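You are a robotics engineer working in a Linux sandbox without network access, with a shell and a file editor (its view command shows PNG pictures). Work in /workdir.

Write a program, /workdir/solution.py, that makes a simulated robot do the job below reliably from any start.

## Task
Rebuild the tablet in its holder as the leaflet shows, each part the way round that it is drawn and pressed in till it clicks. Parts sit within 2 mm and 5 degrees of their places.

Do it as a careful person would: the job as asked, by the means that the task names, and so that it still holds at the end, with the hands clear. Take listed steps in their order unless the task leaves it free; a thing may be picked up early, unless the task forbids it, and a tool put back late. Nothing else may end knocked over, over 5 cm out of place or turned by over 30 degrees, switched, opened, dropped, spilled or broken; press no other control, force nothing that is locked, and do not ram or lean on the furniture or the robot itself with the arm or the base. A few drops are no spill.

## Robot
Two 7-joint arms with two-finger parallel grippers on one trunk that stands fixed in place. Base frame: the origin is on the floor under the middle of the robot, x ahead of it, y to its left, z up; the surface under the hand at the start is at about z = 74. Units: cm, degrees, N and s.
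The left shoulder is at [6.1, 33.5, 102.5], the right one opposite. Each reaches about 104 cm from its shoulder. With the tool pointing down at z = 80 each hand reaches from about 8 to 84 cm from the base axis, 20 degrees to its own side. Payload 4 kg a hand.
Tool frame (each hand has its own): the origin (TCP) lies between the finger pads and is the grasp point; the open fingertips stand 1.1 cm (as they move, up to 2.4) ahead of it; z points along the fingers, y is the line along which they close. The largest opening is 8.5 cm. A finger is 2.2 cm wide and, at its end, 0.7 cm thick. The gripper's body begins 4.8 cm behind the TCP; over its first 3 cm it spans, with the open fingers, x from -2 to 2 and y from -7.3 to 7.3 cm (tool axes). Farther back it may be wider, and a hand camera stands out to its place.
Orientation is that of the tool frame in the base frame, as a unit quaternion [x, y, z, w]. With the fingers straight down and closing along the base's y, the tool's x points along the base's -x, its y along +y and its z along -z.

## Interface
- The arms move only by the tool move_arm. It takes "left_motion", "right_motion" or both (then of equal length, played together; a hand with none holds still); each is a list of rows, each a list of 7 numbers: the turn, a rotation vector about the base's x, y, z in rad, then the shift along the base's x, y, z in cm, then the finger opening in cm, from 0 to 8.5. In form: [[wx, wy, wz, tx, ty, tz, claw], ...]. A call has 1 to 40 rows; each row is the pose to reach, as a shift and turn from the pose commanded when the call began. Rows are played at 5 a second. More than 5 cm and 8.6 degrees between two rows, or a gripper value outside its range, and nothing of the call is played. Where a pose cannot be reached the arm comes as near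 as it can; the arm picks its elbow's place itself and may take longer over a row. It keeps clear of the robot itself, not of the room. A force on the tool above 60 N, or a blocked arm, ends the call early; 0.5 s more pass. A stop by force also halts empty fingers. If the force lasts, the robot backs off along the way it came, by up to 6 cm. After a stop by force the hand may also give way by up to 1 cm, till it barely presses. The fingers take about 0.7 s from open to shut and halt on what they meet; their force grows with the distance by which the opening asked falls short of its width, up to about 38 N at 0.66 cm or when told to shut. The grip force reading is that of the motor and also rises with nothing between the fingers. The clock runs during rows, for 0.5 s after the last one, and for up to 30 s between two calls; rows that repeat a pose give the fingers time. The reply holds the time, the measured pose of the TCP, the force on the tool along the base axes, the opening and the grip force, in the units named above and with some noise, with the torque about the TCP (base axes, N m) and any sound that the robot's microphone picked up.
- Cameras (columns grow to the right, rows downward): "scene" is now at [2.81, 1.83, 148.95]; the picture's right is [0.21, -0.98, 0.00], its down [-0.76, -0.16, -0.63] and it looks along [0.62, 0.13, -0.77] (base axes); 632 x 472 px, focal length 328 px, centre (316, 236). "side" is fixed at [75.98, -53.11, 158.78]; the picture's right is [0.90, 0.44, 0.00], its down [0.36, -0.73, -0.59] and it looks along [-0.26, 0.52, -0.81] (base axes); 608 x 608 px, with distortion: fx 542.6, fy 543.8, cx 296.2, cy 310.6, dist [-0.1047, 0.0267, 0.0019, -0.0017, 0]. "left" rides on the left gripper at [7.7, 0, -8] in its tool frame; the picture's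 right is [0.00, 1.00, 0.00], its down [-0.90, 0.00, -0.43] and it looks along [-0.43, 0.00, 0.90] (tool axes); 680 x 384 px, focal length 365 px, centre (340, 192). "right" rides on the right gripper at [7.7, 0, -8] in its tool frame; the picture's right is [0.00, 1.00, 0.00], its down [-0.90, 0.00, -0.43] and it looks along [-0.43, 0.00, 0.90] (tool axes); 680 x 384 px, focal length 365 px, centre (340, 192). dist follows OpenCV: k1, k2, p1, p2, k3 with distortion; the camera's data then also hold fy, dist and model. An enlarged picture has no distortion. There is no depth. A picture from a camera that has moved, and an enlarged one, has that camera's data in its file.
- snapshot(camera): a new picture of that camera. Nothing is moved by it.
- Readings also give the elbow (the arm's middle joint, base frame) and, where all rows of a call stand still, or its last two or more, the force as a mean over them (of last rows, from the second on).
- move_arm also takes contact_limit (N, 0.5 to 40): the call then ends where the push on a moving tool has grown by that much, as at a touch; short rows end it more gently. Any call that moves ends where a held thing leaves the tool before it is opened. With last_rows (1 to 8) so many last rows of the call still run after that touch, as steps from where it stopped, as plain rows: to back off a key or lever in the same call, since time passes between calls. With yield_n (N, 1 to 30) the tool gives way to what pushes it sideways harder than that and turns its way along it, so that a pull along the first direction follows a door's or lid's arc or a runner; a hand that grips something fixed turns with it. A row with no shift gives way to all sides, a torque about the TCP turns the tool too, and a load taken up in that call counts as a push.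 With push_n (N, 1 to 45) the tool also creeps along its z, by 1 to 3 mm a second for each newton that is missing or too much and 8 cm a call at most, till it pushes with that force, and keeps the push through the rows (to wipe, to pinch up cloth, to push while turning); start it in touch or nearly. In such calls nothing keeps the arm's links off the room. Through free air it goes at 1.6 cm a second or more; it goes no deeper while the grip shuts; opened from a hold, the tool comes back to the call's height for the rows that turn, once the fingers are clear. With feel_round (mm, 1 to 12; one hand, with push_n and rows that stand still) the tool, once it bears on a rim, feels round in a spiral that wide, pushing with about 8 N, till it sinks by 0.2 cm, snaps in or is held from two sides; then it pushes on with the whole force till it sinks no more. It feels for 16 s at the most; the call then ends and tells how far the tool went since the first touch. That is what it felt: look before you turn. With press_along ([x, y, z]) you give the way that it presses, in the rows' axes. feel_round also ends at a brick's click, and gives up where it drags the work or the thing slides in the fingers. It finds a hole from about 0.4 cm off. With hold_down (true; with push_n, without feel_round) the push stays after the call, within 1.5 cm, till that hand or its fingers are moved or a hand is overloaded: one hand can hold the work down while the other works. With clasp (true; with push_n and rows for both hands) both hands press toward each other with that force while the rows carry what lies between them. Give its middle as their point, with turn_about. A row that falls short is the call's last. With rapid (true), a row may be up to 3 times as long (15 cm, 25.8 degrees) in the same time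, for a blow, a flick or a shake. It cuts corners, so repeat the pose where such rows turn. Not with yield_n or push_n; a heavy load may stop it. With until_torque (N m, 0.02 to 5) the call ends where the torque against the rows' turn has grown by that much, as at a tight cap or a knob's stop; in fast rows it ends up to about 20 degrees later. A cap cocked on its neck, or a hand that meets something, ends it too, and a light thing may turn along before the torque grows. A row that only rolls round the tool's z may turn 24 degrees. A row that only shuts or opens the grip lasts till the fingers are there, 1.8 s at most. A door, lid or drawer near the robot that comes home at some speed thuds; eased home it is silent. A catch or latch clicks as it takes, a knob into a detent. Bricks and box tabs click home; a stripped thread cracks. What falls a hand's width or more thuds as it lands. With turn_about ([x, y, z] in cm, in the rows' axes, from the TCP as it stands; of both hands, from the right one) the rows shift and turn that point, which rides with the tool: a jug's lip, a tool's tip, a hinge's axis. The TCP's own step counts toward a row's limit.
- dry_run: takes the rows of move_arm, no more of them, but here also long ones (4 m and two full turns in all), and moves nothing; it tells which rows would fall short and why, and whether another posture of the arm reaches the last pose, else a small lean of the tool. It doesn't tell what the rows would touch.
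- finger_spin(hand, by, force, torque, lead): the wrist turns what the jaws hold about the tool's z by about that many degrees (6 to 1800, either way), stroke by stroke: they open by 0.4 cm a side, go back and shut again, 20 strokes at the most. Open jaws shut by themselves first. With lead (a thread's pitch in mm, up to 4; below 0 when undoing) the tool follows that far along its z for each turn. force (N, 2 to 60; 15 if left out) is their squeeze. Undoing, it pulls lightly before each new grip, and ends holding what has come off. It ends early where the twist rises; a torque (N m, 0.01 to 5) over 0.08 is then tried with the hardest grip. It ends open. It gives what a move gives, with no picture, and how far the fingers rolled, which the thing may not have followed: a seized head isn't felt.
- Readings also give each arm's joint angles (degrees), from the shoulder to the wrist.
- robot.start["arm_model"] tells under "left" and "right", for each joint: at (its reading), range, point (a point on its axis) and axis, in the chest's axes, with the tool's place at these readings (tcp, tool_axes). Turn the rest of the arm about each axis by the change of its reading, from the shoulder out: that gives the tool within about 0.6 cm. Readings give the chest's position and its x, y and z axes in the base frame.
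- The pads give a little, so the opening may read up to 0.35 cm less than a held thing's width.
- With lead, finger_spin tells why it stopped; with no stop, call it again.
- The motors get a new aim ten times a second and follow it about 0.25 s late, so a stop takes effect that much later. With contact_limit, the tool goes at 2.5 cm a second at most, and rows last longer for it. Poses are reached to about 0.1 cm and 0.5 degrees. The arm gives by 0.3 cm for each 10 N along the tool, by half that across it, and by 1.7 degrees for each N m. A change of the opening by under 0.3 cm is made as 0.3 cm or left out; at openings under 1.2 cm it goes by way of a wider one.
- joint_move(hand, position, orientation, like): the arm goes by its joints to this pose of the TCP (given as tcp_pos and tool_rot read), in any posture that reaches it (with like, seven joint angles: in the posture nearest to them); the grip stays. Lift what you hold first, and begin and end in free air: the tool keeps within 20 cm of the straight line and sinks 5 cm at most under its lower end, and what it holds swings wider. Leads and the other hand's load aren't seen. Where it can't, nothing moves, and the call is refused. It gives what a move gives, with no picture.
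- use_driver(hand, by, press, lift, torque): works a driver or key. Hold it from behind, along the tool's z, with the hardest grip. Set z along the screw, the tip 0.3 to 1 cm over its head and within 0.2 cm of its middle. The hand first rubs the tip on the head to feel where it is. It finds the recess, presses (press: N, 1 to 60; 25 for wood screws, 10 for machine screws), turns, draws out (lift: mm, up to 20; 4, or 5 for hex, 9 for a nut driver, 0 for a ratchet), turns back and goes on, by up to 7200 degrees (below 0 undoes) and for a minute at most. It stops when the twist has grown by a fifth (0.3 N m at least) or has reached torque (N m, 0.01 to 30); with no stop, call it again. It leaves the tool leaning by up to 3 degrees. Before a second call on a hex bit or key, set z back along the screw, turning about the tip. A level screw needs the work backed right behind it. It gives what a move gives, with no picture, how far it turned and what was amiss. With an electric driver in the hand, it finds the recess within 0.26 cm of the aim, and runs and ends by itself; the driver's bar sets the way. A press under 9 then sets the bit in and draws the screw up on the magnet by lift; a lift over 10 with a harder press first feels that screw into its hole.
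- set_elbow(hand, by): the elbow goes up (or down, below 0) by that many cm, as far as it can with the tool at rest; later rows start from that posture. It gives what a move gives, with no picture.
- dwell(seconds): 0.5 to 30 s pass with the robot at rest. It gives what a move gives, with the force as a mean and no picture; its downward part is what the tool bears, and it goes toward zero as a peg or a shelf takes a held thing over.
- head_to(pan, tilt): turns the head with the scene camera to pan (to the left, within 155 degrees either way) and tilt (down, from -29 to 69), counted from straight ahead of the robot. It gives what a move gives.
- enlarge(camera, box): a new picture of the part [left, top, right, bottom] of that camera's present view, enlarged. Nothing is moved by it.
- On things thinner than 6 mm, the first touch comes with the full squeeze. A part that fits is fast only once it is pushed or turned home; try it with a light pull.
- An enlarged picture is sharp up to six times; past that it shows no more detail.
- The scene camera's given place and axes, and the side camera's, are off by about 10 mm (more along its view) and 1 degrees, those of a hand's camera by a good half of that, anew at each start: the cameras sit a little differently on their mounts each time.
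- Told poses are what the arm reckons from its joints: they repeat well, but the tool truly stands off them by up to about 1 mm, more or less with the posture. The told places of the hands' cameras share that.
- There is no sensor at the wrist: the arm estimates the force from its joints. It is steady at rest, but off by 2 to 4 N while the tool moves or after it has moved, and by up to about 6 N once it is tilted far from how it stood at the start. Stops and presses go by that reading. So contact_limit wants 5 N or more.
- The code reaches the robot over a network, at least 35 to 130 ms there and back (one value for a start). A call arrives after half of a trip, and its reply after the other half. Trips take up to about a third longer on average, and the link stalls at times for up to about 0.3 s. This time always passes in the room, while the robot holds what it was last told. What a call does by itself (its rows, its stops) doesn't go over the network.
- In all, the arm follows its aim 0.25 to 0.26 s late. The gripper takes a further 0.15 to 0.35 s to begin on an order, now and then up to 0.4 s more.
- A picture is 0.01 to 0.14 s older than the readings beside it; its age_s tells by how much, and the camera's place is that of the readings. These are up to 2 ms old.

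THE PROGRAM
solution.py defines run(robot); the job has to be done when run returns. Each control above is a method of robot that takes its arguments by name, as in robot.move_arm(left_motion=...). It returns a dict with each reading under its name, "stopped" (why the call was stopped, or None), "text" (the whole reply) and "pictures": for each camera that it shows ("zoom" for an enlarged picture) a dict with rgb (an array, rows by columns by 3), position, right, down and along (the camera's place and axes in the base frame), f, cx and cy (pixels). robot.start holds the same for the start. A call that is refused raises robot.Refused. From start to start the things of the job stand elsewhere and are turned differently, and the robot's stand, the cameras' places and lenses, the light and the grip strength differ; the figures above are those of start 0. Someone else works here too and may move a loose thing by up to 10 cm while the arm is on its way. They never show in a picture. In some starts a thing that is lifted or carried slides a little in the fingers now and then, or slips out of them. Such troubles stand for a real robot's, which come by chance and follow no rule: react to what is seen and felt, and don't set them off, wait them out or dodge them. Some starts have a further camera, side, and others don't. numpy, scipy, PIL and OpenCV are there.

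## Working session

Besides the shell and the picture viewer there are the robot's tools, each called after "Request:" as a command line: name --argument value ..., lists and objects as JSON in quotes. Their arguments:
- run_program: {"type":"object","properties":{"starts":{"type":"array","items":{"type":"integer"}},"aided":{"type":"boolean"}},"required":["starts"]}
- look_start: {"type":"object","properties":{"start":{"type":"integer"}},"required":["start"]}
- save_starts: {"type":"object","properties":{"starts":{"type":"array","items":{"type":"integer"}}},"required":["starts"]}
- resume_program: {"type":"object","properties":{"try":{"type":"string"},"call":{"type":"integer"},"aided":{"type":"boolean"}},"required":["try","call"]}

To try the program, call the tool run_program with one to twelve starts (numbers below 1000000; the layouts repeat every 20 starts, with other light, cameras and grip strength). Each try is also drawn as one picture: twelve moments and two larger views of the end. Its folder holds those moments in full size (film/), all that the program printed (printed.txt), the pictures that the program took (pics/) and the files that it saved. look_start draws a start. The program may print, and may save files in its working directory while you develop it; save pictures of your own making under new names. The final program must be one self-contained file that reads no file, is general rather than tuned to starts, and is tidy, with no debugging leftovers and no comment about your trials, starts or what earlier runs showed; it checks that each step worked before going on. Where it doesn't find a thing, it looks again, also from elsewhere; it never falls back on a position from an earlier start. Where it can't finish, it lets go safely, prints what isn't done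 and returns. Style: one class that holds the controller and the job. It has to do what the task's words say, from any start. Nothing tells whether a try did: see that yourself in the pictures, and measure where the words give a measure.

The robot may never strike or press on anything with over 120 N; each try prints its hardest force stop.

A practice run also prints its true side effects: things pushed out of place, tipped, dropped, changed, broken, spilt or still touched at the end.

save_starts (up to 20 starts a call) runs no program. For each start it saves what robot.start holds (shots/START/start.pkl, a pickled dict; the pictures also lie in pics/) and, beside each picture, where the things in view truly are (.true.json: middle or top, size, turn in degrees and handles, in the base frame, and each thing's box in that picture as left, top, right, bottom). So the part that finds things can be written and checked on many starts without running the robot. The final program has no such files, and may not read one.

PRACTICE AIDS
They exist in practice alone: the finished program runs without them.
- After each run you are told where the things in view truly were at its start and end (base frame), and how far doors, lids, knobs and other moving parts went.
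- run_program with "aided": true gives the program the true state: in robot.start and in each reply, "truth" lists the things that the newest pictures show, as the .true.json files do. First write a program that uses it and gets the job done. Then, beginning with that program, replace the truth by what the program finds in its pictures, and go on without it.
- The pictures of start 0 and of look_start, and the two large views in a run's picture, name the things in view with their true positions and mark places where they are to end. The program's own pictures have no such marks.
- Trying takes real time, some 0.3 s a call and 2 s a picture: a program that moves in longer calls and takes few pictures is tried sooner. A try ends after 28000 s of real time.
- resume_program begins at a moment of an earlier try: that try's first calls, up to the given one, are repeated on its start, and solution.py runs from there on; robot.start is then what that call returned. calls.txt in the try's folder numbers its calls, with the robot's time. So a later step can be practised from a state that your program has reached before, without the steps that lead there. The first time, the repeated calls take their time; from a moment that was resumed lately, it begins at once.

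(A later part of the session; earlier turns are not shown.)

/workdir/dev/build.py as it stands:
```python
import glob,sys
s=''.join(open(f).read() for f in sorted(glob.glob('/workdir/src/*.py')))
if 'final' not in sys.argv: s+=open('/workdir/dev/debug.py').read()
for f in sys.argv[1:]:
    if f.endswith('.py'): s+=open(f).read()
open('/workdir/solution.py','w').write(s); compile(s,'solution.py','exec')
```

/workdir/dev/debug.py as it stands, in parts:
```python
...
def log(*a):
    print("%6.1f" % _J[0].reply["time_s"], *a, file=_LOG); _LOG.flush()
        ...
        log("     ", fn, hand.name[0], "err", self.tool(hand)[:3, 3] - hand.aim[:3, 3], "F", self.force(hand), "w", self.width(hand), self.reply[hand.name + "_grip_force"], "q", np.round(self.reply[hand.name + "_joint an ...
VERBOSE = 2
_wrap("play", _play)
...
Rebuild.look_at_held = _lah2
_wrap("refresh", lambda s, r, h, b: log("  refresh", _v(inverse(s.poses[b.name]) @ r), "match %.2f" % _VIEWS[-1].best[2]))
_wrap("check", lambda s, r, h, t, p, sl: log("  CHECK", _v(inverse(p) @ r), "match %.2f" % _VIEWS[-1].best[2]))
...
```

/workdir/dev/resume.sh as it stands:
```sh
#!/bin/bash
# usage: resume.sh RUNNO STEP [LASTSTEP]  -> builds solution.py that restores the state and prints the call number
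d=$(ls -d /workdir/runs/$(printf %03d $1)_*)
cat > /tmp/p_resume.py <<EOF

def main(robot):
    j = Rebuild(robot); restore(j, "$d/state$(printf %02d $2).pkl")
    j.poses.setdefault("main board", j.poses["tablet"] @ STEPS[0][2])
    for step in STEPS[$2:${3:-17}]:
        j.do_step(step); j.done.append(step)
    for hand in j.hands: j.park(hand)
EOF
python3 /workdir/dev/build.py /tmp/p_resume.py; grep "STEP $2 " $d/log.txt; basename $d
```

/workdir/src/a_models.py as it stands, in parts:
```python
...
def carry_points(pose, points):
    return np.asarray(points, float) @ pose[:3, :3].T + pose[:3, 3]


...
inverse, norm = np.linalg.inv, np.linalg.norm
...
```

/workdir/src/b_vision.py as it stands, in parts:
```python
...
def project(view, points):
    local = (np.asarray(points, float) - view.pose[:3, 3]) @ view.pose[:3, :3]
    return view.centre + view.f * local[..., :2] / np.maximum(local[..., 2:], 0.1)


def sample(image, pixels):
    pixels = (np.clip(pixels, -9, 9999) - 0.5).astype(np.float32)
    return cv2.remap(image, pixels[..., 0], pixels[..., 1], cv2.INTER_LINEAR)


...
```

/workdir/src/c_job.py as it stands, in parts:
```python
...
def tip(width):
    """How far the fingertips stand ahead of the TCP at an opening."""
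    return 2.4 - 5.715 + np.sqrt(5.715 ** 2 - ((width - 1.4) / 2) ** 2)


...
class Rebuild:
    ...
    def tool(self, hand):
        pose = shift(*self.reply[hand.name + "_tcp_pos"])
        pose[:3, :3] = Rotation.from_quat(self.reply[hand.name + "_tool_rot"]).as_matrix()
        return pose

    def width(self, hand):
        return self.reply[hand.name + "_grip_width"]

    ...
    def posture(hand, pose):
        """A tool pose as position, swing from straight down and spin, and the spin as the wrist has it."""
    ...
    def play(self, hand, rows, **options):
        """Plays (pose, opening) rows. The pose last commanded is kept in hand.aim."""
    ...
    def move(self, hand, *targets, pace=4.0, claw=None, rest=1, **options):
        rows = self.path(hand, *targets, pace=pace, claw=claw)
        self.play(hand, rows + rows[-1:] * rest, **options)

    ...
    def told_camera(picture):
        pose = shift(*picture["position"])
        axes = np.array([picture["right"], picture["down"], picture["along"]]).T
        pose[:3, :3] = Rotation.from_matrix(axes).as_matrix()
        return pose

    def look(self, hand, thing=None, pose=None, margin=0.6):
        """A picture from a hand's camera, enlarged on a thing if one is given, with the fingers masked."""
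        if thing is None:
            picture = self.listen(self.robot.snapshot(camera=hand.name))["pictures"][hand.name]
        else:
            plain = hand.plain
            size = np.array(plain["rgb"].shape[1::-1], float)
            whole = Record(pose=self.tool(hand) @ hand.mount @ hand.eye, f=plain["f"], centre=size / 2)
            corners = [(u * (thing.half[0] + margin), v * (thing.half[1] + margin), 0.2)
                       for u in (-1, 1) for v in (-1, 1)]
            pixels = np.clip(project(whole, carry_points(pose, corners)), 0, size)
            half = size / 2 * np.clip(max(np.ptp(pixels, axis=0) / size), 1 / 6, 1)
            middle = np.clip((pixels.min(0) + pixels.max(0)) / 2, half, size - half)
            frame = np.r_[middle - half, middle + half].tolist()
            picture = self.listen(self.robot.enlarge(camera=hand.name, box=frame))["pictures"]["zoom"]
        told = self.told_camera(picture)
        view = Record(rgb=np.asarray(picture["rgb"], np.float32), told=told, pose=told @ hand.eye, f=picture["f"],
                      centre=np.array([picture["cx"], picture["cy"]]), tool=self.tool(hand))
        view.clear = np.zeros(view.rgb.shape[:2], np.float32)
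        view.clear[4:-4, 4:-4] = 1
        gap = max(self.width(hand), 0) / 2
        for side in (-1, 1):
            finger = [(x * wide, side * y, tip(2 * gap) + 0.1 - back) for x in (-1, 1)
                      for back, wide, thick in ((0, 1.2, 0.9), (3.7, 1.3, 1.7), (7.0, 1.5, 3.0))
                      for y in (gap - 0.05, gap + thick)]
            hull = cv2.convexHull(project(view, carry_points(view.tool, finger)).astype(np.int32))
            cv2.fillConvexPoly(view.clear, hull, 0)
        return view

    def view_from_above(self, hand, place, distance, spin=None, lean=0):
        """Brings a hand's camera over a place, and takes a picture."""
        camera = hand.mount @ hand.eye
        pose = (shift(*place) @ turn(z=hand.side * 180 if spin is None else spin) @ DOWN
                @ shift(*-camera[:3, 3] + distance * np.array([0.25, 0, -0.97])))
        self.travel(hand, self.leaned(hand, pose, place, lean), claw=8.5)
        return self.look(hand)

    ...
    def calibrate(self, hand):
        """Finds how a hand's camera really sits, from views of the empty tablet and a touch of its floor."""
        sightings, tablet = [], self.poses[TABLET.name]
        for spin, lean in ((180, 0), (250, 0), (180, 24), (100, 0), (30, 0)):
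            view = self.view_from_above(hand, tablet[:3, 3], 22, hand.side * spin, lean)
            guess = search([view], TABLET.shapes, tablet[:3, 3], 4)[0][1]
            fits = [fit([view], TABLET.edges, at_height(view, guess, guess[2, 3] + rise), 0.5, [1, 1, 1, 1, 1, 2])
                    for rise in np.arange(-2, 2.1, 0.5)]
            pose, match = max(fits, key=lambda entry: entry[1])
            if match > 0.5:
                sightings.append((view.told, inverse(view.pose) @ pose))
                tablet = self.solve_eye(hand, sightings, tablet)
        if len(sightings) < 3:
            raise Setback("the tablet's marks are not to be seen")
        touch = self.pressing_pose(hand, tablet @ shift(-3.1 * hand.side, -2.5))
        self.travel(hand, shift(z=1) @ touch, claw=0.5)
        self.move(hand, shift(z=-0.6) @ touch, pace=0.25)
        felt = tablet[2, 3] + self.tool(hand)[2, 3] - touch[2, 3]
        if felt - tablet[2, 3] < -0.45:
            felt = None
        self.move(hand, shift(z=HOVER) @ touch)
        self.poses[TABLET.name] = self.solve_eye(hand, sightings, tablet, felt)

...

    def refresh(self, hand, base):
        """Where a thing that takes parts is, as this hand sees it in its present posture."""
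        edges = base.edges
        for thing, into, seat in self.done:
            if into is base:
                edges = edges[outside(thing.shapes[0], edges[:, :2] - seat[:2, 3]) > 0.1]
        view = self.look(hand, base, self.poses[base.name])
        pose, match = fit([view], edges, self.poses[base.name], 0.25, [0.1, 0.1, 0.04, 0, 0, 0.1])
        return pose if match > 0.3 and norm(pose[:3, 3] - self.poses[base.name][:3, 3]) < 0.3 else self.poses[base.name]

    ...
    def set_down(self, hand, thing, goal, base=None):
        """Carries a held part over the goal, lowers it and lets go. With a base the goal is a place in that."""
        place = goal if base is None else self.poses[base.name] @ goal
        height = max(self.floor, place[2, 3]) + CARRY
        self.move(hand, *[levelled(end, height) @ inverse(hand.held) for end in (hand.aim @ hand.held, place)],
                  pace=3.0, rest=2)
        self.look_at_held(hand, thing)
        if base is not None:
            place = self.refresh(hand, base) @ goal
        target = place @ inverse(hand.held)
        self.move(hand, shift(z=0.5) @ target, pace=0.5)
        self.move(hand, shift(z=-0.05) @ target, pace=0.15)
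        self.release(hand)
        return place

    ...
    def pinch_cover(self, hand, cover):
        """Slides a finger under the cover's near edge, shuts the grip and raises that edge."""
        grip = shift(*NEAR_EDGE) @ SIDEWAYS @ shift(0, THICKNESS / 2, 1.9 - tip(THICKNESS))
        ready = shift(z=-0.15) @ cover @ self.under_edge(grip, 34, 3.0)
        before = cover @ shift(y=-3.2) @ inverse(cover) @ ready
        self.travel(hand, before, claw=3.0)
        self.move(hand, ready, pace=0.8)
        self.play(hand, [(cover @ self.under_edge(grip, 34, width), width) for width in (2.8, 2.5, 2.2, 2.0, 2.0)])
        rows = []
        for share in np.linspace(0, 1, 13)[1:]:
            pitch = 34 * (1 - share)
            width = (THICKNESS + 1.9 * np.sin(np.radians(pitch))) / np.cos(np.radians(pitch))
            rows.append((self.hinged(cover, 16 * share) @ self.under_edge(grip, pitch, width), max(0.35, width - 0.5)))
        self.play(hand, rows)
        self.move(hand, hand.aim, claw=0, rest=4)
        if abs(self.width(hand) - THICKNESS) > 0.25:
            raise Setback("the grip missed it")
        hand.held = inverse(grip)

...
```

```bash
cd /workdir && grep -v mount runs/021_start4/log.txt | cut -c1-210; python3 dev/views.py 21 3 0.8 cover
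```

```text
  81.5 STEP 14 back cover call 3
  87.5       ['view_from_above'] r err [-0.01  0.06 -0.07] F [ 0.1 -2.  -1.7] w 8.51 0.1 q [ 0 49 -7 34  6 86 -4]
  87.5    truth [([77.6, -30.0, 77.0], -116.0, 0)]
  87.5    coverfit [  77.6   -29.91   77.25    0.     -0.   -115.68] 1.00
  87.5    coverfit [  76.94  -30.26   75.15   -0.      0.   -116.41] 0.49
  87.5    coverfit [  77.6   -29.91   77.23   -0.     -0.   -115.67] 1.00
  87.5 survey [ 79.86 -31.05  75.98] {'back cover': [[77.6, -29.91, 77.25, -115.68]]}
  90.8       ['measure'] r err [-0.04  0.06 -0.05] F [-0.3 -1.  -0.6] w 8.51 0.0 q [  2  49  -4  56   3  75 -31]
  90.8    truth [([77.6, -30.0, 77.0], -116.0, 0)]
  90.8    coverfit [  77.59  -29.94   77.25    0.      0.   -115.62] 0.98
  92.2       ['measure'] r err [ 0.03 -0.01 -0.02] F [-0.1 -1.7 -3.2] w 8.51 0.0 q [  3  64  -3  25   3  92 -30]
  92.2    truth [([77.6, -30.0, 77.0], -116.0, 0)]
  92.2    coverfit [  77.57  -29.95   77.25    0.      0.   -115.71] 1.00
  92.2    coverfit [  77.58  -29.96   77.29    0.      0.   -115.7 ] 1.00
  92.2   measured [  77.58  -29.96   77.29    0.      0.   -115.7 ] z-floor 1.32 match 1.00
  96.8       ['pinch_cover'] r err [ 0.02 -0.01 -0.07] F [ 0.1 -1.3  0. ] w 3.04 0.0 q [ 64  81  68 108  42 -18 -33]
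  98.6       ['pinch_cover'] r err [ 0.   -0.02  0.02] F [ 1.1 -0.5 -0.3] w 3.04 0.1 q [ 59  80  67 104  44 -17 -32]
 100.7       ['pinch_cover'] r err [ 0.03 -0.04  0.01] F [1.  0.7 0. ] w 1.91 0.1 q [ 60  81  67 104  43 -17 -32]
 103.7       ['pinch_cover'] r err [-0.03  0.06 -0.07] F [ 1.  -0.6  0.6] w 0.63 21.0 q [ 70 102  79 107  24 -16 -36]
 110.0       ['pinch_cover'] r err [-0.03  0.04 -0.06] F [ 0.9 -0.6  0.6] w 0.63 20.6 q [ 70 102  80 107  24 -16 -36]
 110.0   done pinch_cover [('right', array([  -0.  ,    0.32,    6.59,    0.  , -127.28, -127.28]))]
 119.2       ['carry_cover'] r err [0.   0.06 0.  ] F [ 0.4 -2.5  0.2] w 0.63 20.7 q [103  86  61 124 -36 -24  31]
 120.6       ['carry_cover'] r err [-0.05 -0.03 -0.07] F [-0.2  0.1  0.6] w 0.63 20.8 q [103  91  60 121 -43 -24  32]
 120.6   done carry_cover [('right', array([  -0.  ,    0.32,    6.59,    0.  , -127.28, -127.28]))]
 124.0       ['view_from_above'] l err [-0.06  0.02 -0.04] F [2.4 0.4 0.9] w 8.51 0.1 q [ 36  52   5  35  -4  93 -32]
 124.0    truth [([60.1, -3.0, 78.5], -90.0, 15)]
 124.0    coverfit [ 60.08  -2.96  78.72 -11.71  12.08 -89.92] 0.99
 124.0    coverfit [ 60.68  -2.93  78.63 -11.23  10.74 -89.59] 0.54
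 125.9       ['lay_cover'] r err [ 0.03 -0.01 -0.03] F [-0.4  0.4 -0.5] w 0.63 20.2 q [103  93  58 120 -48 -26  36]
 131.5       ['lay_cover'] r err [-0.03 -0.04 -0.  ] F [ 0.3 -0.5 -1.7] w 2.97 0.1 q [ 83  57  47 120 -14 -14  42]
 133.2       ['lay_cover'] r err [ 0.02  0.05 -0.03] F [ 0.6 -1.  -1.7] w 2.97 0.1 q [ 85  57  48 122 -15 -14  42]
 134.6       ['lay_cover'] r err [-0.03 -0.01 -0.04] F [ 1.2 -1.6 -1.8] w 2.97 0.0 q [ 94  47  58 124 -13  -4  46]
 134.6   done lay_cover []
 145.5       ['square_cover'] r err [ 0.01 -0.04 -0.  ] F [ 0.4 -1.1 -1.1] w 8.51 0.0 q [ 48  58  47  62 -40  74  -6]
 145.5    truth [([60.1, -3.0, 76.7], -90.0, 0)]
 145.5    coverfit [ 60.    -3.    76.99  -0.06   0.06 -89.61] 0.99
 147.0       ['square_cover'] r err [-0.    0.03 -0.06] F [ 0.  -1.7 -1.2] w 8.51 0.1 q [ 48  62  44  65 -42  68  -4]
 148.8       ['square_cover'] r err [-0.04  0.05  0.2 ] F [ 0.4 -0.5  2.4] w 8.51 0.5 q [ 48  62  44  65 -42  67  -4]
 150.0       ['square_cover'] r err [0.04 0.06 0.2 ] F [ 0.7 -1.3  2.3] w 8.51 0.7 q [ 48  62  44  65 -42  67  -5]
 151.1       ['square_cover'] r err [-0.04  0.02  0.02] F [ 0.4  0.3 -2.7] w 8.51 0.1 q [ 48  62  44  65 -41  68  -5]
 152.3       ['square_cover'] r err [-0.01 -0.06 -0.  ] F [ 1.3 -1.6 -1.7] w 8.51 0.0 q [ 48  58  46  62 -40  74  -6]
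 152.3    truth [([60.1, -3.0, 76.7], -90.0, 0)]
 152.3    coverfit [ 59.98  -2.97  76.96   0.14   0.01 -90.03] 1.00
 152.3   done square_cover []
 153.9       ['press'] r err [-0.01 -0.04 -0.  ] F [-1.5 -0.2 -1. ] w 0.43 0.1 q [ 48  58  46  63 -40  73  -6]
 155.5       ['press'] r err [ 0.01 -0.04 -0.02] F [ 0.1 -0.2 -1. ] w 0.43 0.1 q [ 48  61  44  65 -41  69  -5]
 156.9       ['press'] r err [0.11 0.03 0.5 ] F [ 0.6 -1.1  5.3] w 0.17 1.6 q [ 48  61  44  65 -41  68  -5]
 158.0       ['press'] r err [0.18 0.05 0.88] F [ 0.3 -1.  10.9] w 0.17 1.5 q [ 48  61  44  65 -41  68  -5]
 159.2       ['press'] r err [0.25 0.08 1.27] F [-0.2 -1.2 16.4] w 0.17 1.6 q [ 48  62  45  66 -42  68  -4]
 160.4    text: ['heard: snap']
 160.4       ['press'] r err [0.27 0.12 1.58] F [-0.9 -0.9 20.8] w 0.17 1.9 q [ 48  62  45  66 -42  68  -4]
 162.2       ['press'] r err [-0.02 -0.04  0.03] F [ 1.8 -1.5 -2.7] w 0.43 0.1 q [ 48  61  45  65 -42  69  -5]
 163.3       ['press'] r err [-0.01 -0.05  0.02] F [ 0.2  0.8 -3.3] w 0.43 0.1 q [ 48  58  46  63 -39  73  -6]
 163.3   PRESS clicks 15 of 15
 163.3    truth [([60.0, -3.0, 76.6], -90.0, 0)]
 163.3    coverfit [ 59.96  -2.97  76.85   0.    -0.   -90.05] 0.99
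 163.3   CHECK [-0.04  0.04  0.    0.    0.    0.08] match 0.99
 163.3 STEP 15 white plate call 42
 167.0       ['park'] r err [-0.05 -0.06 -0.01] F [ 1.  -1.3  0.5] w 0.43 0.0 q [ 17   9  41 103  -7  70 116]
 174.9       ['view_from_above'] l err [-0.03 -0.04 -0.04] F [ 1.8 -0.3 -0.4] w 8.51 0.1 q [ -1  36 -22  65  13  82 -19]
 174.9 survey [58.98 24.   75.98] {'white plate': [[51.35, 25.54, 75.54, -73.96]]}
 174.9 PLAN white plate ('left', 'cost 0.2', 'w', np.float64(2.6), 'post', array([ 0.  , -0.  ,  0.  , 89.95]))
 179.8       ['pick'] l err [-0.01 -0.    0.05] F [2.1 0.5 4.5] w 3.43 0.0 q [-14  42 -37 100  32  49  37]
 180.9       ['measure'] l err [-0.    0.01 -0.02] F [ 1.9 -2.4  3.4] w 3.43 0.1 q [-17  35 -37 114  32  41  34]
 182.4       ['measure'] l err [-0.03 -0.01  0.03] F [ 0.3 -1.9  3.6] w 3.43 0.1 q [-14  42 -36 100  32  48  37]
 182.4   measured [ 51.21  25.53  75.55  -0.    -0.   -73.99] z-floor -0.43 match 0.98
 183.5       ['pick'] l err [-0.01 -0.04  0.02] F [1.7 0.6 1.4] w 3.43 0.0 q [-13  45 -35 102  35  45  34]
 185.1       ['pick'] l err [-0.01 -0.04 -0.04] F [ 0.7 -0.2  1.6] w 3.43 0.0 q [-12  46 -33 102  36  42  33]
 187.1       ['pick'] l err [-0.01 -0.04 -0.03] F [ 0.5 -0.3  1.5] w 2.61 16.2 q [-12  46 -33 102  36  42  33]
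 188.4       ['pick'] l err [0.06 0.01 0.05] F [-0.2 -0.5  3.4] w 2.61 16.6 q [-13  44 -35 102  34  45  35]
 188.4   held [-0.02 -0.08  0.03  0.09  0.07  0.08] match 1.00 w 2.61
 191.5       ['set_down'] l err [-0.   -0.01 -0.02] F [2.  0.1 0.8] w 2.61 16.5 q [ 20  61 -36  60  34  68  36]
 191.5   slid [-0.01 -0.05  0.   -0.   -0.   -0.05] match 0.98 w 2.61
 191.5    truth [([60.0, -3.0, 76.6], -90.0, 0)]
 191.5    coverfit [ 59.89  -3.11  76.88   0.    -0.   -90.07] 0.57
 191.5   refresh [ 0.14 -0.07  0.04  0.   -0.   -0.02] match 0.57
 193.2       ['set_down'] l err [ 0.01  0.04 -0.03] F [0.3 1.1 2.2] w 2.61 16.8 q [ 20  62 -36  60  34  68  36]
 194.8       ['set_down'] l err [-0.    0.08  0.06] F [-0.1  2.5  4.7] w 2.61 16.4 q [ 20  62 -36  60  34  67  36]
 196.3       ['release'] l err [-0.   -0.02 -0.05] F [2.  0.2 2.7] w 3.04 0.2 q [ 20  63 -36  60  34  67  36]
 197.5       ['release'] l err [-0.    0.01  0.04] F [1.5 0.1 1.7] w 3.04 0.0 q [ 20  62 -36  60  34  68  36]
 198.5       ['release'] l err [ 0.05 -0.04  0.02] F [ 2.  -0.1  1.7] w 3.04 0.0 q [ 20  59 -37  58  33  72  38]
 198.5   CHECK [-0.07  0.02  0.   -0.   -0.    0.11] match 1.00
 199.6       ['press'] l err [-0.02 -0.03 -0.01] F [0.2 1.2 0.6] w 0.43 0.0 q [ 20  59 -37  58  33  72  37]
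 201.2       ['press'] l err [ 0.02 -0.01  0.02] F [ 1.2 -1.1  3.4] w 0.43 0.1 q [ 21  62 -36  60  34  68  36]
 202.6       ['press'] l err [ 0.03 -0.07  0.36] F [-1.9 -0.4  7.2] w 0.23 1.5 q [ 20  62 -35  60  34  67  36]
 203.7       ['press'] l err [ 0.11 -0.11  0.75] F [-2.   0.3 11.4] w 0.2 1.2 q [ 20  62 -35  61  34  66  36]
 204.9       ['press'] l err [ 0.2  -0.16  1.13] F [-1.6  0.1 16.5] w 0.2 1.5 q [ 20  62 -35  61  34  66  36]
 206.1       ['press'] l err [ 0.26 -0.2   1.49] F [-2.6  1.  21.7] w 0.2 1.6 q [ 20  62 -36  61  35  66  35]
 207.2    text: ['heard: snap']
 207.2       ['press'] l err [ 0.36 -0.19  1.79] F [-3.2  0.7 25.6] w 0.2 1.4 q [ 20  62 -36  62  35  66  35]
 209.2       ['press'] l err [0.01 0.02 0.  ] F [0.3 0.9 2.2] w 0.43 0.0 q [ 20  62 -36  60  34  68  36]
 210.3       ['press'] l err [-0.02  0.02  0.01] F [1.8 0.4 1.4] w 0.43 0.1 q [ 20  59 -37  58  33  72  37]
 210.3   PRESS clicks 16 of 16
 210.3   CHECK [-0.09 -0.02  0.    0.   -0.    0.21] match 1.00
 210.3 STEP 16 camera window call 76
 214.4       ['park'] l err [-0.05  0.05  0.02] F [1.  1.8 2.5] w 0.43 0.0 q [-61  15 -54 101  13  70  94]
 219.0       ['view_from_above'] r err [-0.01  0.02  0.03] F [-0.4 -0.7 -0.8] w 8.48 0.1 q [ -8  34 -21  72  12  76 -13]
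 219.0 survey [ 58.86 -30.    75.98] {'camera window': [[48.19, -28.1, 75.48, -61.71]]}
 219.0 PLAN camera window ('right', 'cost 1.1', 'w', np.float64(2.0), 'post', array([   0.  ,   -0.  ,    0.  , -180.05]))
 222.2       ['pick'] r err [-0.04  0.06 -0.02] F [ 1.9 -0.8 -0.1] w 2.81 0.1 q [-10  36 -24 108  21  41   2]
 223.4       ['measure'] r err [-0.01 -0.03 -0.02] F [ 1.8 -1.8  0.9] w 2.81 0.0 q [-13  30 -26 121  22  34   0]
 224.7       ['measure'] r err [ 0.02  0.06 -0.01] F [-0.5  0.2 -2.1] w 2.81 0.1 q [-11  36 -25 108  22  42   1]
 224.7   measured [ 48.11 -28.17  75.51   0.    -0.   -61.81] z-floor -0.46 match 0.98
 225.6       ['pick'] r err [-0.03 -0.02  0.02] F [ 1.2 -1.3  0. ] w 2.81 0.1 q [ -9  39 -23 109  24  37   0]
 227.2       ['pick'] r err [-0.01 -0.03  0.  ] F [ 2.  -1.8 -1.2] w 2.81 0.0 q [ -8  40 -22 110  25  35  -1]
 229.1       ['pick'] r err [ 0.   -0.03  0.01] F [ 2.  -1.8 -1.2] w 2.01 16.6 q [ -8  40 -22 110  25  35  -1]
 230.4       ['pick'] r err [-0.01  0.    0.01] F [ 0.8  0.7 -2.1] w 2.01 16.6 q [-10  38 -23 109  23  38   0]
 230.4   held [-0.06  0.02 -0.01  0.11 -0.03 -0.05] match 0.96 w 2.01
 234.1       ['set_down'] r err [-0.01  0.02  0.06] F [-0.2 -1.4 -1. ] w 2.01 16.7 q [ 30  68 -14  34  13  78 -37]
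 234.1   slid [ 0.03  0.   -0.    0.   -0.   -0.12] match 0.97 w 2.01
 234.1    truth [([60.0, -3.0, 76.6], -90.0, 0)]
 234.1   refresh [ 0.04 -0.01  0.    0.   -0.   -0.01] match 0.91
 235.7       ['set_down'] r err [ 0.    0.01 -0.01] F [ 0.8 -0.1  0.5] w 2.01 16.5 q [ 30  69 -14  35  13  77 -37]
 237.3       ['set_down'] r err [0.   0.01 0.09] F [ 0.9 -0.7  1.3] w 2.01 16.6 q [ 30  69 -14  36  13  76 -38]
 239.1       ['release'] r err [0.01 0.03 0.  ] F [ 2.1 -0.8 -0.6] w 2.44 0.0 q [ 30  70 -14  34  13  77 -37]
 240.2       ['release'] r err [-0.04 -0.01  0.01] F [-0.2 -0.7 -1.2] w 2.44 0.0 q [ 30  69 -14  34  13  78 -37]
 241.9       ['release'] r err [-0.01  0.   -0.09] F [-0.7 -2.8 -2.9] w 2.44 0.1 q [ 30  67 -14  32  13  82 -37]
 241.9   CHECK [-0.02  0.03 -0.    0.    0.    0.3 ] match 1.00
 243.0       ['press'] r err [-0.04 -0.01 -0.08] F [ 0.1 -0.2 -2.9] w 0.43 0.0 q [ 30  67 -14  31  12  83 -37]
 245.3       ['press'] r err [-0.   -0.   -0.05] F [ 1.2 -1.3 -1.3] w 0.43 0.1 q [ 30  69 -13  34  13  78 -37]
 246.7       ['press'] r err [0.08 0.07 0.4 ] F [ 0.4 -1.2  4.6] w 0.17 1.0 q [ 30  69 -13  35  13  77 -37]
 247.8       ['press'] r err [0.17 0.11 0.78] F [-1.  -1.4  9.2] w 0.17 1.0 q [ 30  69 -13  36  12  76 -37]
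 249.0       ['press'] r err [0.24 0.17 1.16] F [-1.5 -2.4 12.8] w 0.17 1.0 q [ 30  69 -13  36  13  76 -37]
 250.2    text: ['heard: snap']
 250.2       ['press'] r err [0.27 0.16 1.44] F [-2.  -4.3 16.7] w 0.17 0.8 q [ 29  68 -13  36  13  75 -37]
 252.0       ['press'] r err [-0.02  0.01  0.01] F [-0.7 -1.7  1. ] w 0.43 0.0 q [ 30  69 -13  34  12  78 -37]
 253.1       ['press'] r err [-0.02  0.08  0.02] F [-0.9  0.8 -1.9] w 0.43 0.0 q [ 30  67 -13  31  12  83 -36]
 253.1   PRESS clicks 17 of 17
 253.1   CHECK [-0.01 -0.04 -0.    0.    0.   -0.32] match 0.89
 257.4       ['park'] r err [0.02 0.01 0.03] F [ 1.6  0.2 -0.3] w 0.43 0.0 q [-54  12 -43 101   9  70  98]
 258.2 real 171.0249810218811 cpu 8.121478027 views 27
```

View /workdir/dev/a.png

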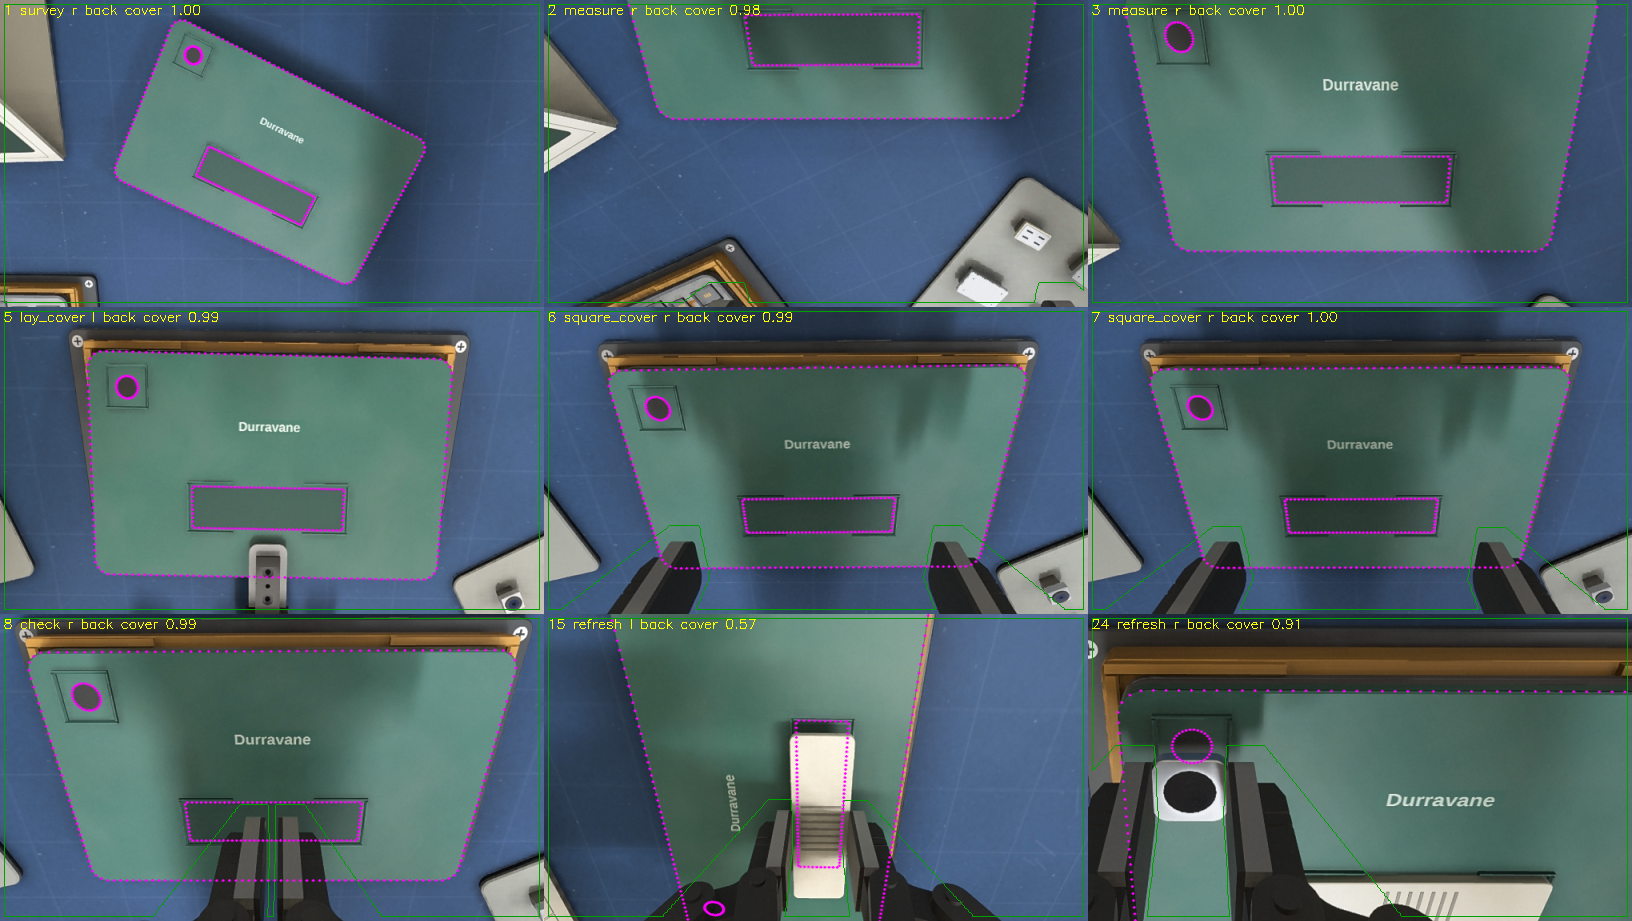

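```bash
cd /workdir
python3 - <<'E'
s=open('src/c_job.py').read()
old=s[s.index("        told = self.told_camera(picture)\n"):s.index("    def view_from_above")]
new='''        tool = self.told_camera(picture) @ inverse(hand.mount)
        tool[:3, 3] = self.reply[hand.name + "_tcp_pos"]
        view = Record(rgb=np.asarray(picture["rgb"], np.float32), tool=tool, pose=tool @ hand.mount @ hand.eye,
                      f=picture["f"], centre=np.array([picture["cx"], picture["cy"]]))
        view.clear = np.pad(np.ones(np.subtract(view.rgb.shape[:2], 8), np.float32), 4)
        gap = max(self.width(hand), 0) / 2
        for side in (-1, 1):
            hide(view, tool, [(x * wide, side * y, tip(2 * gap) + 0.1 - back) for x in (-1, 1)
                              for back, wide, thick in ((0, 1.2, 0.9), (3.7, 1.3, 1.7), (7.0, 1.5, 3.0))
                              for y in (gap - 0.05, gap + thick)])
        return view

'''
s=s.replace(old,new)
s=s.replace("sightings.append((view.told, inverse(view.pose) @ pose))","sightings.append((view.tool @ hand.mount, inverse(view.pose) @ pose))")
s=s.replace('''    def refresh(self, hand, base):
        """Where a thing that takes parts is, as this hand sees it in its present posture."""''','''    def refresh(self, hand, base, load):
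        """Where a thing that takes parts is, as this hand sees it past its load and in its present posture."""''')
s=s.replace('''        view = self.look(hand, base, self.poses[base.name])
''','''        view = self.look(hand, base, self.poses[base.name])
        hide(view, view.tool @ hand.held, corners_of(load, 0.15))
''')
s=s.replace("self.refresh(hand, base) @ goal","self.refresh(hand, base, thing) @ goal")
s=s.replace('''            corners = [(u * (thing.half[0] + margin), v * (thing.half[1] + margin), 0.2)
                       for u in (-1, 1) for v in (-1, 1)]
            pixels = np.clip(project(whole, carry_points(pose, corners)), 0, size)''','''            pixels = np.clip(project(whole, carry_points(pose, corners_of(thing, margin))), 0, size)''')
s=s.replace("max(0.35, width - 0.5)))","width - 0.4 if width > 1.6 else 0))")
s=s.replace('''        self.play(hand, rows)
        self.move(hand, hand.aim, claw=0, rest=4)
''','''        self.play(hand, rows + rows[-1:] * 2)
''')
open('src/c_job.py','w').write(s)
v=open('src/b_vision.py').read()
v=v.replace('''def sample(image, pixels):''','''def corners_of(thing, margin):
    return [(*(thing.half + margin) * (u, v), z) for u in (-1, 1) for v in (-1, 1) for z in (thing.foot, thing.height)]


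def hide(view, pose, points):
    """Marks the part of a picture that a body covers."""
    cv2.fillConvexPoly(view.clear, cv2.convexHull(project(view, carry_points(pose, points)).astype(np.int32)), 0)


def sample(image, pixels):''')
open('src/b_vision.py','w').write(v)
d=open('dev/debug.py').read()
d=d.replace("lambda s, r, h, b: log(\"  refresh\"","lambda s, r, h, b, l: log(\"  refresh\"").replace("VERBOSE = 2","VERBOSE = 1")
open('dev/debug.py','w').write(d)
E
python3 dev/build.py
```

```text
(no output)
```

Request:
run_program --starts '[0,9,13,15]' --aided true

```text
start 0: the program crashed; ended at 954 s after 626 calls; force stops 0; side effects: none; picture: runs/022_start0/film.png
truly, at the start (base frame, cm): main board middle [59.0, 38.5, 75.7], turned -80.0 degrees; large camera middle [65.0, -5.4, 75.8], turned -91.0 degrees; small camera middle [59.6, -16.7, 75.8], turned -92.0 degrees; card reader middle [65.4, -22.2, 75.7], turned 5.0 degrees; vibration motor middle [53.9, -11.3, 75.7], turned -87.0 degrees; headphone socket middle [59.4, -5.5, 75.8], turned -86.0 degrees; charging board middle [54.0, -16.9, 75.7], turned -87.0 degrees; antenna module middle [65.1, -11.0, 75.7], turned 1.0 degrees; loudspeaker middle [53.8, -5.7, 75.8], turned -88.0 degrees; loudspeaker middle [54.2, -22.5, 75.8], turned -85.0 degrees; tablet battery middle [49.7, 41.8, 75.7], turned -79.0 degrees; tablet battery middle [51.3, 32.3, 75.7], turned -79.0 degrees; wide shield middle [65.2, -16.6, 75.7], turned 2.0 degrees; small shield middle [59.8, -22.3, 75.7], turned -92.0 degrees; back cover middle [82.5, -14.1, 77.0], turned -96.0 degrees; camera window middle [59.5, -11.1, 75.7], turned -91.0 degrees
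truly, at the end (base frame, cm): main board middle [64.2, 12.9, 76.2], turned -90.0 degrees; large camera middle [64.4, 20.1, 76.3], turned -90.0 degrees; small camera middle [64.5, 6.1, 76.2], turned -91.0 degrees; card reader middle [61.9, 20.1, 76.2], turned -88.0 degrees; vibration motor middle [59.5, 20.1, 76.2], turned -86.0 degrees; headphone socket middle [64.5, 3.7, 76.2], turned -90.0 degrees; charging board middle [61.6, 3.9, 76.2], turned -91.0 degrees; antenna module middle [65.1, -11.0, 75.7], turned 1.0 degrees; loudspeaker middle [56.2, 3.5, 76.4], turned -90.0 degrees; loudspeaker middle [56.2, 20.0, 76.3], turned -90.0 degrees; tablet battery middle [58.5, 8.9, 76.2], turned -90.0 degrees; tablet battery middle [58.5, 15.1, 76.2], turned -90.0 degrees; wide shield middle [64.2, 15.5, 76.3], turned -90.0 degrees; small shield middle [64.2, 11.5, 76.3], turned -90.0 degrees; back cover middle [59.8, 12.0, 76.7], turned -90.0 degrees; camera window middle [59.5, -11.1, 75.7], turned -91.0 degrees
ution.py", line 992, in f
    try: r = orig(self, *a, **k)
             ~~~~^^^^^^^^^^^^^^^
  File "solution.py", line 904, in square_cover
    self.travel(hand, shift(z=HOVER + 2) @ self.pressing_pose(hand, pose @ shift(y=0.6), 8.5, (90, 270)), claw=8.5)
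    ~~~~~~~~~~~^^^^^^^^^^^^^^^^^^^^^^^^^^^^^^^^^^^^^^^^^^^^^^^^^^^^^^^^^^^^^^^^^^^^^^^^^^^^^^^^^^^^^^^^^^^^^^^^^^^^
  File "solution.py", line 484, in travel
    self.park(other)
    ~~~~~~~~~^^^^^^^
  File "solution.py", line 497, in park
    self.move(hand, shift(z=3) @ hand.aim, home)
    ~~~~~~~~~^^^^^^^^^^^^^^^^^^^^^^^^^^^^^^^^^^^
  File "solution.py", line 478, in move
    self.play(hand, rows + rows[-1:] * rest, **options)
    ~~~~~~~~~^^^^^^^^^^^^^^^^^^^^^^^^^^^^^^^^^^^^^^^^^^
  File "solution.py", line 992, in f
    try: r = orig(self, *a, **k)
             ~~~~^^^^^^^^^^^^^^^
  File "solution.py", line 462, in play
    raise Setback(f"the {hand.name} arm stopped: {self.reply['stopped'] or 'out of reach'}")
<run_path>.Setback: the right arm stopped: out of reach

During handling of the above exception, another exception occurred:

Traceback (most recent call last):
  File "solution.py", line 1073, in run
    try: main(_Counted(robot))
         ~~~~^^^^^^^^^^^^^^^^^
  File "solution.py", line 1070, in main
    def main(robot): Rebuild(robot).run()
                     ~~~~~~~~~~~~~~~~~~^^
  File "solution.py", line 972, in run
    self.do_step(step)
    ~~~~~~~~~~~~^^^^^^
  File "solution.py", line 1054, in _ds2
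    return _ds(s, step)
  File "solution.py", line 966, in do_step
    self.recover()
    ~~~~~~~~~~~~^^
  File "solution.py", line 949, in recover
    self.release(hand)
    ~~~~~~~~~~~~^^^^^^
  File "solution.py", line 768, in release
    self.move(hand, shift(z=HOVER - 0.8) @ hand.aim)
    ~~~~~~~~~^^^^^^^^^^^^^^^^^^^^^^^^^^^^^^^^^^^^^^^
  File "solution.py", line 478, in move
    self.play(hand, rows + rows[-1:] * rest, **options)
    ~~~~~~~~~^^^^^^^^^^^^^^^^^^^^^^^^^^^^^^^^^^^^^^^^^^
  File "solution.py", line 992, in f
    try: r = orig(self, *a, **k)
             ~~~~^^^^^^^^^^^^^^^
  File "solution.py", line 462, in play
    raise Setback(f"the {hand.name} arm stopped: {self.reply['stopped'] or 'out of reach'}")
<run_path>.Setback: the right arm stopped: out of reach

start 9: the program crashed; ended at 218 s after 131 calls; force stops 0; side effects: none; picture: runs/022_start9/film.png
truly, at the start (base frame, cm): main board middle [72.7, 40.2, 75.7], turned -94.0 degrees; large camera middle [76.3, -7.1, 75.8], turned -96.0 degrees; small camera middle [70.0, -18.0, 75.8], turned -96.0 degrees; card reader middle [75.3, -23.9, 75.7], turned 0.0 degrees; vibration motor middle [64.8, -12.1, 75.7], turned -92.0 degrees; headphone socket middle [70.7, -6.8, 75.8], turned -91.0 degrees; charging board middle [64.4, -17.7, 75.7], turned -92.0 degrees; antenna module middle [76.0, -12.7, 75.7], turned -4.0 degrees; loudspeaker middle [65.1, -6.5, 75.8], turned -92.0 degrees; loudspeaker middle [64.1, -23.2, 75.8], turned -90.0 degrees; tablet battery middle [64.5, 45.6, 75.7], turned -93.0 degrees; tablet battery middle [63.8, 36.0, 75.7], turned -93.0 degrees; wide shield middle [75.6, -18.3, 75.7], turned -3.0 degrees; small shield middle [69.7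, -23.6, 75.7], turned -96.0 degrees; back cover middle [95.9, -10.2, 77.0], turned -79.0 degrees; camera window middle [70.4, -12.4, 75.7], turned -96.0 degrees
truly, at the end (base frame, cm): main board middle [74.2, 12.9, 76.2], turned -90.0 degrees; large camera middle [76.3, -7.1, 75.8], turned -96.0 degrees; small camera middle [70.0, -18.0, 75.8], turned -96.0 degrees; card reader middle [75.3, -23.9, 75.7], turned 0.0 degrees; vibration motor middle [64.8, -12.1, 75.7], turned -92.0 degrees; headphone socket middle [70.7, -6.8, 75.8], turned -91.0 degrees; charging board middle [64.4, -17.7, 75.7], turned -92.0 degrees; antenna module middle [76.0, -12.7, 75.7], turned -4.0 degrees; loudspeaker middle [65.1, -6.5, 75.8], turned -92.0 degrees; loudspeaker middle [64.1, -23.2, 75.8], turned -90.0 degrees; tablet battery middle [64.5, 45.6, 75.7], turned -93.0 degrees; tablet battery middle [63.8, 36.0, 75.7], turned -93.0 degrees; wide shield middle [75.6, -18.3, 75.7], turned -3.0 degrees; small shield middle [69.7, -23.6, 75.7], turned -96.0 degrees; back cover middle [95.9, -10.2, 77.0], turned -79.0 degrees; camera window middle [70.4, -12.4, 75.7], turned -96.0 degrees
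main board: the grip missed it
main board: the left arm stopped: stopped in row 8 (left hand): the held thing left the tool; the commanded pose is now the measured one
main board: the grip missed it
main board: the grip missed it
Traceback (most recent call last):
  File "solution.py", line 963, in do_step
    return self.fit_part(*step)
           ~~~~~~~~~~~~~^^^^^^^
  File "solution.py", line 992, in f
    try: r = orig(self, *a, **k)
             ~~~~^^^^^^^^^^^^^^^
  File "solution.py", line 940, in fit_part
    hand, place = self.bring(thing, base, seat)
                  ~~~~~~~~~~^^^^^^^^^^^^^^^^^^^
  File "solution.py", line 782, in bring
    self.pick(thing, pose, plan)
    ~~~~~~~~~^^^^^^^^^^^^^^^^^^^
  File "solution.py", line 992, in f
    try: r = orig(self, *a, **k)
             ~~~~^^^^^^^^^^^^^^^
  File "solution.py", line 736, in pick
    raise Setback("the grip missed it")
<run_path>.Setback: the grip missed it

During handling of the above exception, another exception occurred:

Traceback (most recent call last):
  File "solution.py", line 1073, in run
    try: main(_Counted(robot))
         ~~~~^^^^^^^^^^^^^^^^^
  File "solution.py", line 1070, in main
    def main(robot): Rebuild(robot).run()
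                     ~~~~~~~~~~~~~~~~~~^^
  File "solution.py", line 972, in run
    self.do_step(step)
    ~~~~~~~~~~~~^^^^^^
  File "solution.py", line 1054, in _ds2
    return _ds(s, step)
  File "solution.py", line 966, in do_step
    self.recover()
    ~~~~~~~~~~~~^^
  File "solution.py", line 949, in recover
    self.release(hand)
    ~~~~~~~~~~~~^^^^^^
  File "solution.py", line 766, in release
    self.move(hand, hand.aim, claw=min(8.5, self.width(hand) + 0.4), rest=3)
    ~~~~~~~~~^^^^^^^^^^^^^^^^^^^^^^^^^^^^^^^^^^^^^^^^^^^^^^^^^^^^^^^^^^^^^^^
  File "solution.py", line 478, in move
    self.play(hand, rows + rows[-1:] * rest, **options)
    ~~~~~~~~~^^^^^^^^^^^^^^^^^^^^^^^^^^^^^^^^^^^^^^^^^^
  File "solution.py", line 992, in f
    try: r = orig(self, *a, **k)
             ~~~~^^^^^^^^^^^^^^^
  File "solution.py", line 462, in play
    raise Setback(f"the {hand.name} arm stopped: {self.reply['stopped'] or 'out of reach'}")
<run_path>.Setback: the left arm stopped: out of reach

start 13: the program crashed; ended at 436 s after 289 calls; force stops 0; side effects: none; picture: runs/022_start13/film.png
truly, at the start (base frame, cm): main board middle [78.6, 41.5, 75.7], turned -62.0 degrees; large camera middle [71.8, -17.2, 75.8], turned -114.0 degrees; small camera middle [62.6, -25.7, 75.8], turned -114.0 degrees; card reader middle [65.8, -32.9, 75.7], turned -18.0 degrees; vibration motor middle [59.4, -18.5, 75.7], turned -109.0 degrees; headphone socket middle [66.6, -15.2, 75.8], turned -108.0 degrees; charging board middle [57.4, -23.7, 75.7], turned -109.0 degrees; antenna module middle [69.8, -22.5, 75.7], turned -21.0 degrees; loudspeaker middle [61.4, -13.2, 75.8], turned -110.0 degrees; loudspeaker middle [55.4, -28.9, 75.8], turned -108.0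 degrees; tablet battery middle [68.7, 41.8, 75.7], turned -61.0 degrees; tablet battery middle [73.2, 33.3, 75.7], turned -61.0 degrees; wide shield middle [67.8, -27.7, 75.7], turned -20.0 degrees; small shield middle [60.6, -30.9, 75.7], turned -114.0 degrees; back cover middle [91.7, -22.3, 77.0], turned -75.0 degrees; camera window middle [64.6, -20.5, 75.7], turned -113.0 degrees
truly, at the end (base frame, cm): main board middle [74.2, 7.9, 76.2], turned -90.0 degrees; large camera middle [74.4, 15.1, 76.3], turned -90.0 degrees; small camera middle [74.6, 1.1, 76.3], turned -90.0 degrees; card reader middle [65.8, -32.9, 75.7], turned -18.0 degrees; vibration motor middle [59.4, -18.5, 75.7], turned -109.0 degrees; headphone socket middle [66.6, -15.2, 75.8], turned -108.0 degrees; charging board middle [57.4, -23.7, 75.7], turned -109.0 degrees; antenna module middle [69.8, -22.5, 75.7], turned -21.0 degrees; loudspeaker middle [61.4, -13.2, 75.8], turned -110.0 degrees; loudspeaker middle [55.4, -28.9, 75.8], turned -108.0 degrees; tablet battery middle [68.7, 41.8, 75.7], turned -61.0 degrees; tablet battery middle [73.2, 33.3, 75.7], turned -61.0 degrees; wide shield middle [74.2, 10.5, 76.3], turned -90.0 degrees; small shield middle [74.2, 6.5, 76.3], turned -90.0 degrees; back cover middle [91.7, -22.3, 77.0], turned -75.0 degrees; camera window middle [64.6, -20.5, 75.7], turned -113.0 degrees
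ion.py", line 832, in press_home
    self.press(hand, place @ shift(*spot, thing.height))
    ~~~~~~~~~~^^^^^^^^^^^^^^^^^^^^^^^^^^^^^^^^^^^^^^^^^^
  File "solution.py", line 992, in f
    try: r = orig(self, *a, **k)
             ~~~~^^^^^^^^^^^^^^^
  File "solution.py", line 814, in press
    self.move(hand, aim, *stir, aim, pace=0.3, rest=0)
    ~~~~~~~~~^^^^^^^^^^^^^^^^^^^^^^^^^^^^^^^^^^^^^^^^^
  File "solution.py", line 478, in move
    self.play(hand, rows + rows[-1:] * rest, **options)
    ~~~~~~~~~^^^^^^^^^^^^^^^^^^^^^^^^^^^^^^^^^^^^^^^^^^
  File "solution.py", line 992, in f
    try: r = orig(self, *a, **k)
             ~~~~^^^^^^^^^^^^^^^
  File "solution.py", line 462, in play
    raise Setback(f"the {hand.name} arm stopped: {self.reply['stopped'] or 'out of reach'}")
<run_path>.Setback: the right arm stopped: stopped in row 7 (right hand): the arm was blocked; the commanded pose is now the measured one

During handling of the above exception, another exception occurred:

Traceback (most recent call last):
  File "solution.py", line 1073, in run
    try: main(_Counted(robot))
         ~~~~^^^^^^^^^^^^^^^^^
  File "solution.py", line 1070, in main
    def main(robot): Rebuild(robot).run()
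                     ~~~~~~~~~~~~~~~~~~^^
  File "solution.py", line 972, in run
    self.do_step(step)
    ~~~~~~~~~~~~^^^^^^
  File "solution.py", line 1054, in _ds2
    return _ds(s, step)
  File "solution.py", line 966, in do_step
    self.recover()
    ~~~~~~~~~~~~^^
  File "solution.py", line 949, in recover
    self.release(hand)
    ~~~~~~~~~~~~^^^^^^
  File "solution.py", line 767, in release
    self.move(hand, shift(z=0.8) @ hand.aim, pace=0.3, rest=0)
    ~~~~~~~~~^^^^^^^^^^^^^^^^^^^^^^^^^^^^^^^^^^^^^^^^^^^^^^^^^
  File "solution.py", line 478, in move
    self.play(hand, rows + rows[-1:] * rest, **options)
    ~~~~~~~~~^^^^^^^^^^^^^^^^^^^^^^^^^^^^^^^^^^^^^^^^^^
  File "solution.py", line 992, in f
    try: r = orig(self, *a, **k)
             ~~~~^^^^^^^^^^^^^^^
  File "solution.py", line 462, in play
    raise Setback(f"the {hand.name} arm stopped: {self.reply['stopped'] or 'out of reach'}")
<run_path>.Setback: the right arm stopped: stopped in row 3 (right hand): the held thing left the tool; the commanded pose is now the measured one

start 15: the program crashed; ended at 108 s after 51 calls; force stops 0; side effects: none; picture: runs/022_start15/film.png
truly, at the start (base frame, cm): main board middle [78.3, 28.2, 75.7], turned -93.0 degrees; large camera middle [59.5, -22.3, 75.8], turned -92.0 degrees; small camera middle [54.1, -33.6, 75.8], turned -92.0 degrees; card reader middle [59.8, -39.1, 75.7], turned 4.0 degrees; vibration motor middle [48.4, -28.1, 75.7], turned -87.0 degrees; headphone socket middle [53.9, -22.4, 75.8], turned -86.0 degrees; charging board middle [48.5, -33.7, 75.7], turned -87.0 degrees; antenna module middle [59.6, -27.9, 75.7], turned 1.0 degrees; loudspeaker middle [48.3, -22.5, 75.8], turned -88.0 degrees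; loudspeaker middle [48.6, -39.3, 75.8], turned -86.0 degrees; tablet battery middle [70.0, 33.6, 75.7], turned -92.0 degrees; tablet battery middle [69.4, 24.0, 75.7], turned -92.0 degrees; wide shield middle [59.7, -33.5, 75.7], turned 2.0 degrees; small shield middle [54.2, -39.2, 75.7], turned -92.0 degrees; back cover middle [83.5, -34.7, 77.0], turned -63.0 degrees; camera window middle [54.0, -28.0, 75.7], turned -91.0 degrees
truly, at the end (base frame, cm): main board middle [78.3, 28.2, 75.7], turned -93.0 degrees; large camera middle [59.5, -22.3, 75.8], turned -92.0 degrees; small camera middle [54.1, -33.6, 75.8], turned -92.0 degrees; card reader middle [59.8, -39.1, 75.7], turned 4.0 degrees; vibration motor middle [48.4, -28.1, 75.7], turned -87.0 degrees; headphone socket middle [53.9, -22.4, 75.8], turned -86.0 degrees; charging board middle [48.5, -33.7, 75.7], turned -87.0 degrees; antenna module middle [59.6, -27.9, 75.7], turned 1.0 degrees; loudspeaker middle [48.3, -22.5, 75.8], turned -88.0 degrees; loudspeaker middle [48.6, -39.3, 75.8], turned -86.0 degrees; tablet battery middle [70.0, 33.6, 75.7], turned -92.0 degrees; tablet battery middle [69.4, 24.0, 75.7], turned -92.0 degrees; wide shield middle [59.7, -33.5, 75.7], turned 2.0 degrees; small shield middle [54.2, -39.2, 75.7], turned -92.0 degrees; back cover middle [83.5, -34.7, 77.0], turned -63.0 degrees; camera window middle [54.0, -28.0, 75.7], turned -91.0 degrees
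Traceback (most recent call last):
  File "solution.py", line 1073, in run
    try: main(_Counted(robot))
         ~~~~^^^^^^^^^^^^^^^^^
  File "solution.py", line 1070, in main
    def main(robot): Rebuild(robot).run()
                     ~~~~~~~~~~~~~~~~~~^^
  File "solution.py", line 970, in run
    self.prepare()
    ~~~~~~~~~~~~^^
  File "solution.py", line 957, in prepare
    self.survey_table()
    ~~~~~~~~~~~~~~~~~^^
  File "solution.py", line 652, in survey_table
    self.survey(carry_points(tablet, place), [t for t in things if (t.half.max() > 3) == large])
    ~~~~~~~~~~~^^^^^^^^^^^^^^^^^^^^^^^^^^^^^^^^^^^^^^^^^^^^^^^^^^^^^^^^^^^^^^^^^^^^^^^^^^^^^^^^^
  File "solution.py", line 995, in f
    after(self, r, *a, **k); return r
    ~~~~~^^^^^^^^^^^^^^^^^^
  File "solution.py", line 1034, in <lambda>
    _wrap("survey", lambda s, r, p, things: log("survey", p, {t.name: [(_v(q)[[0, 1, 2, 5]]).tolist() for q in s.loose[t.name]] for t in things}))
                                                                                                               ~~~~~~~^^^^^^^^
KeyError: 'antenna'
```

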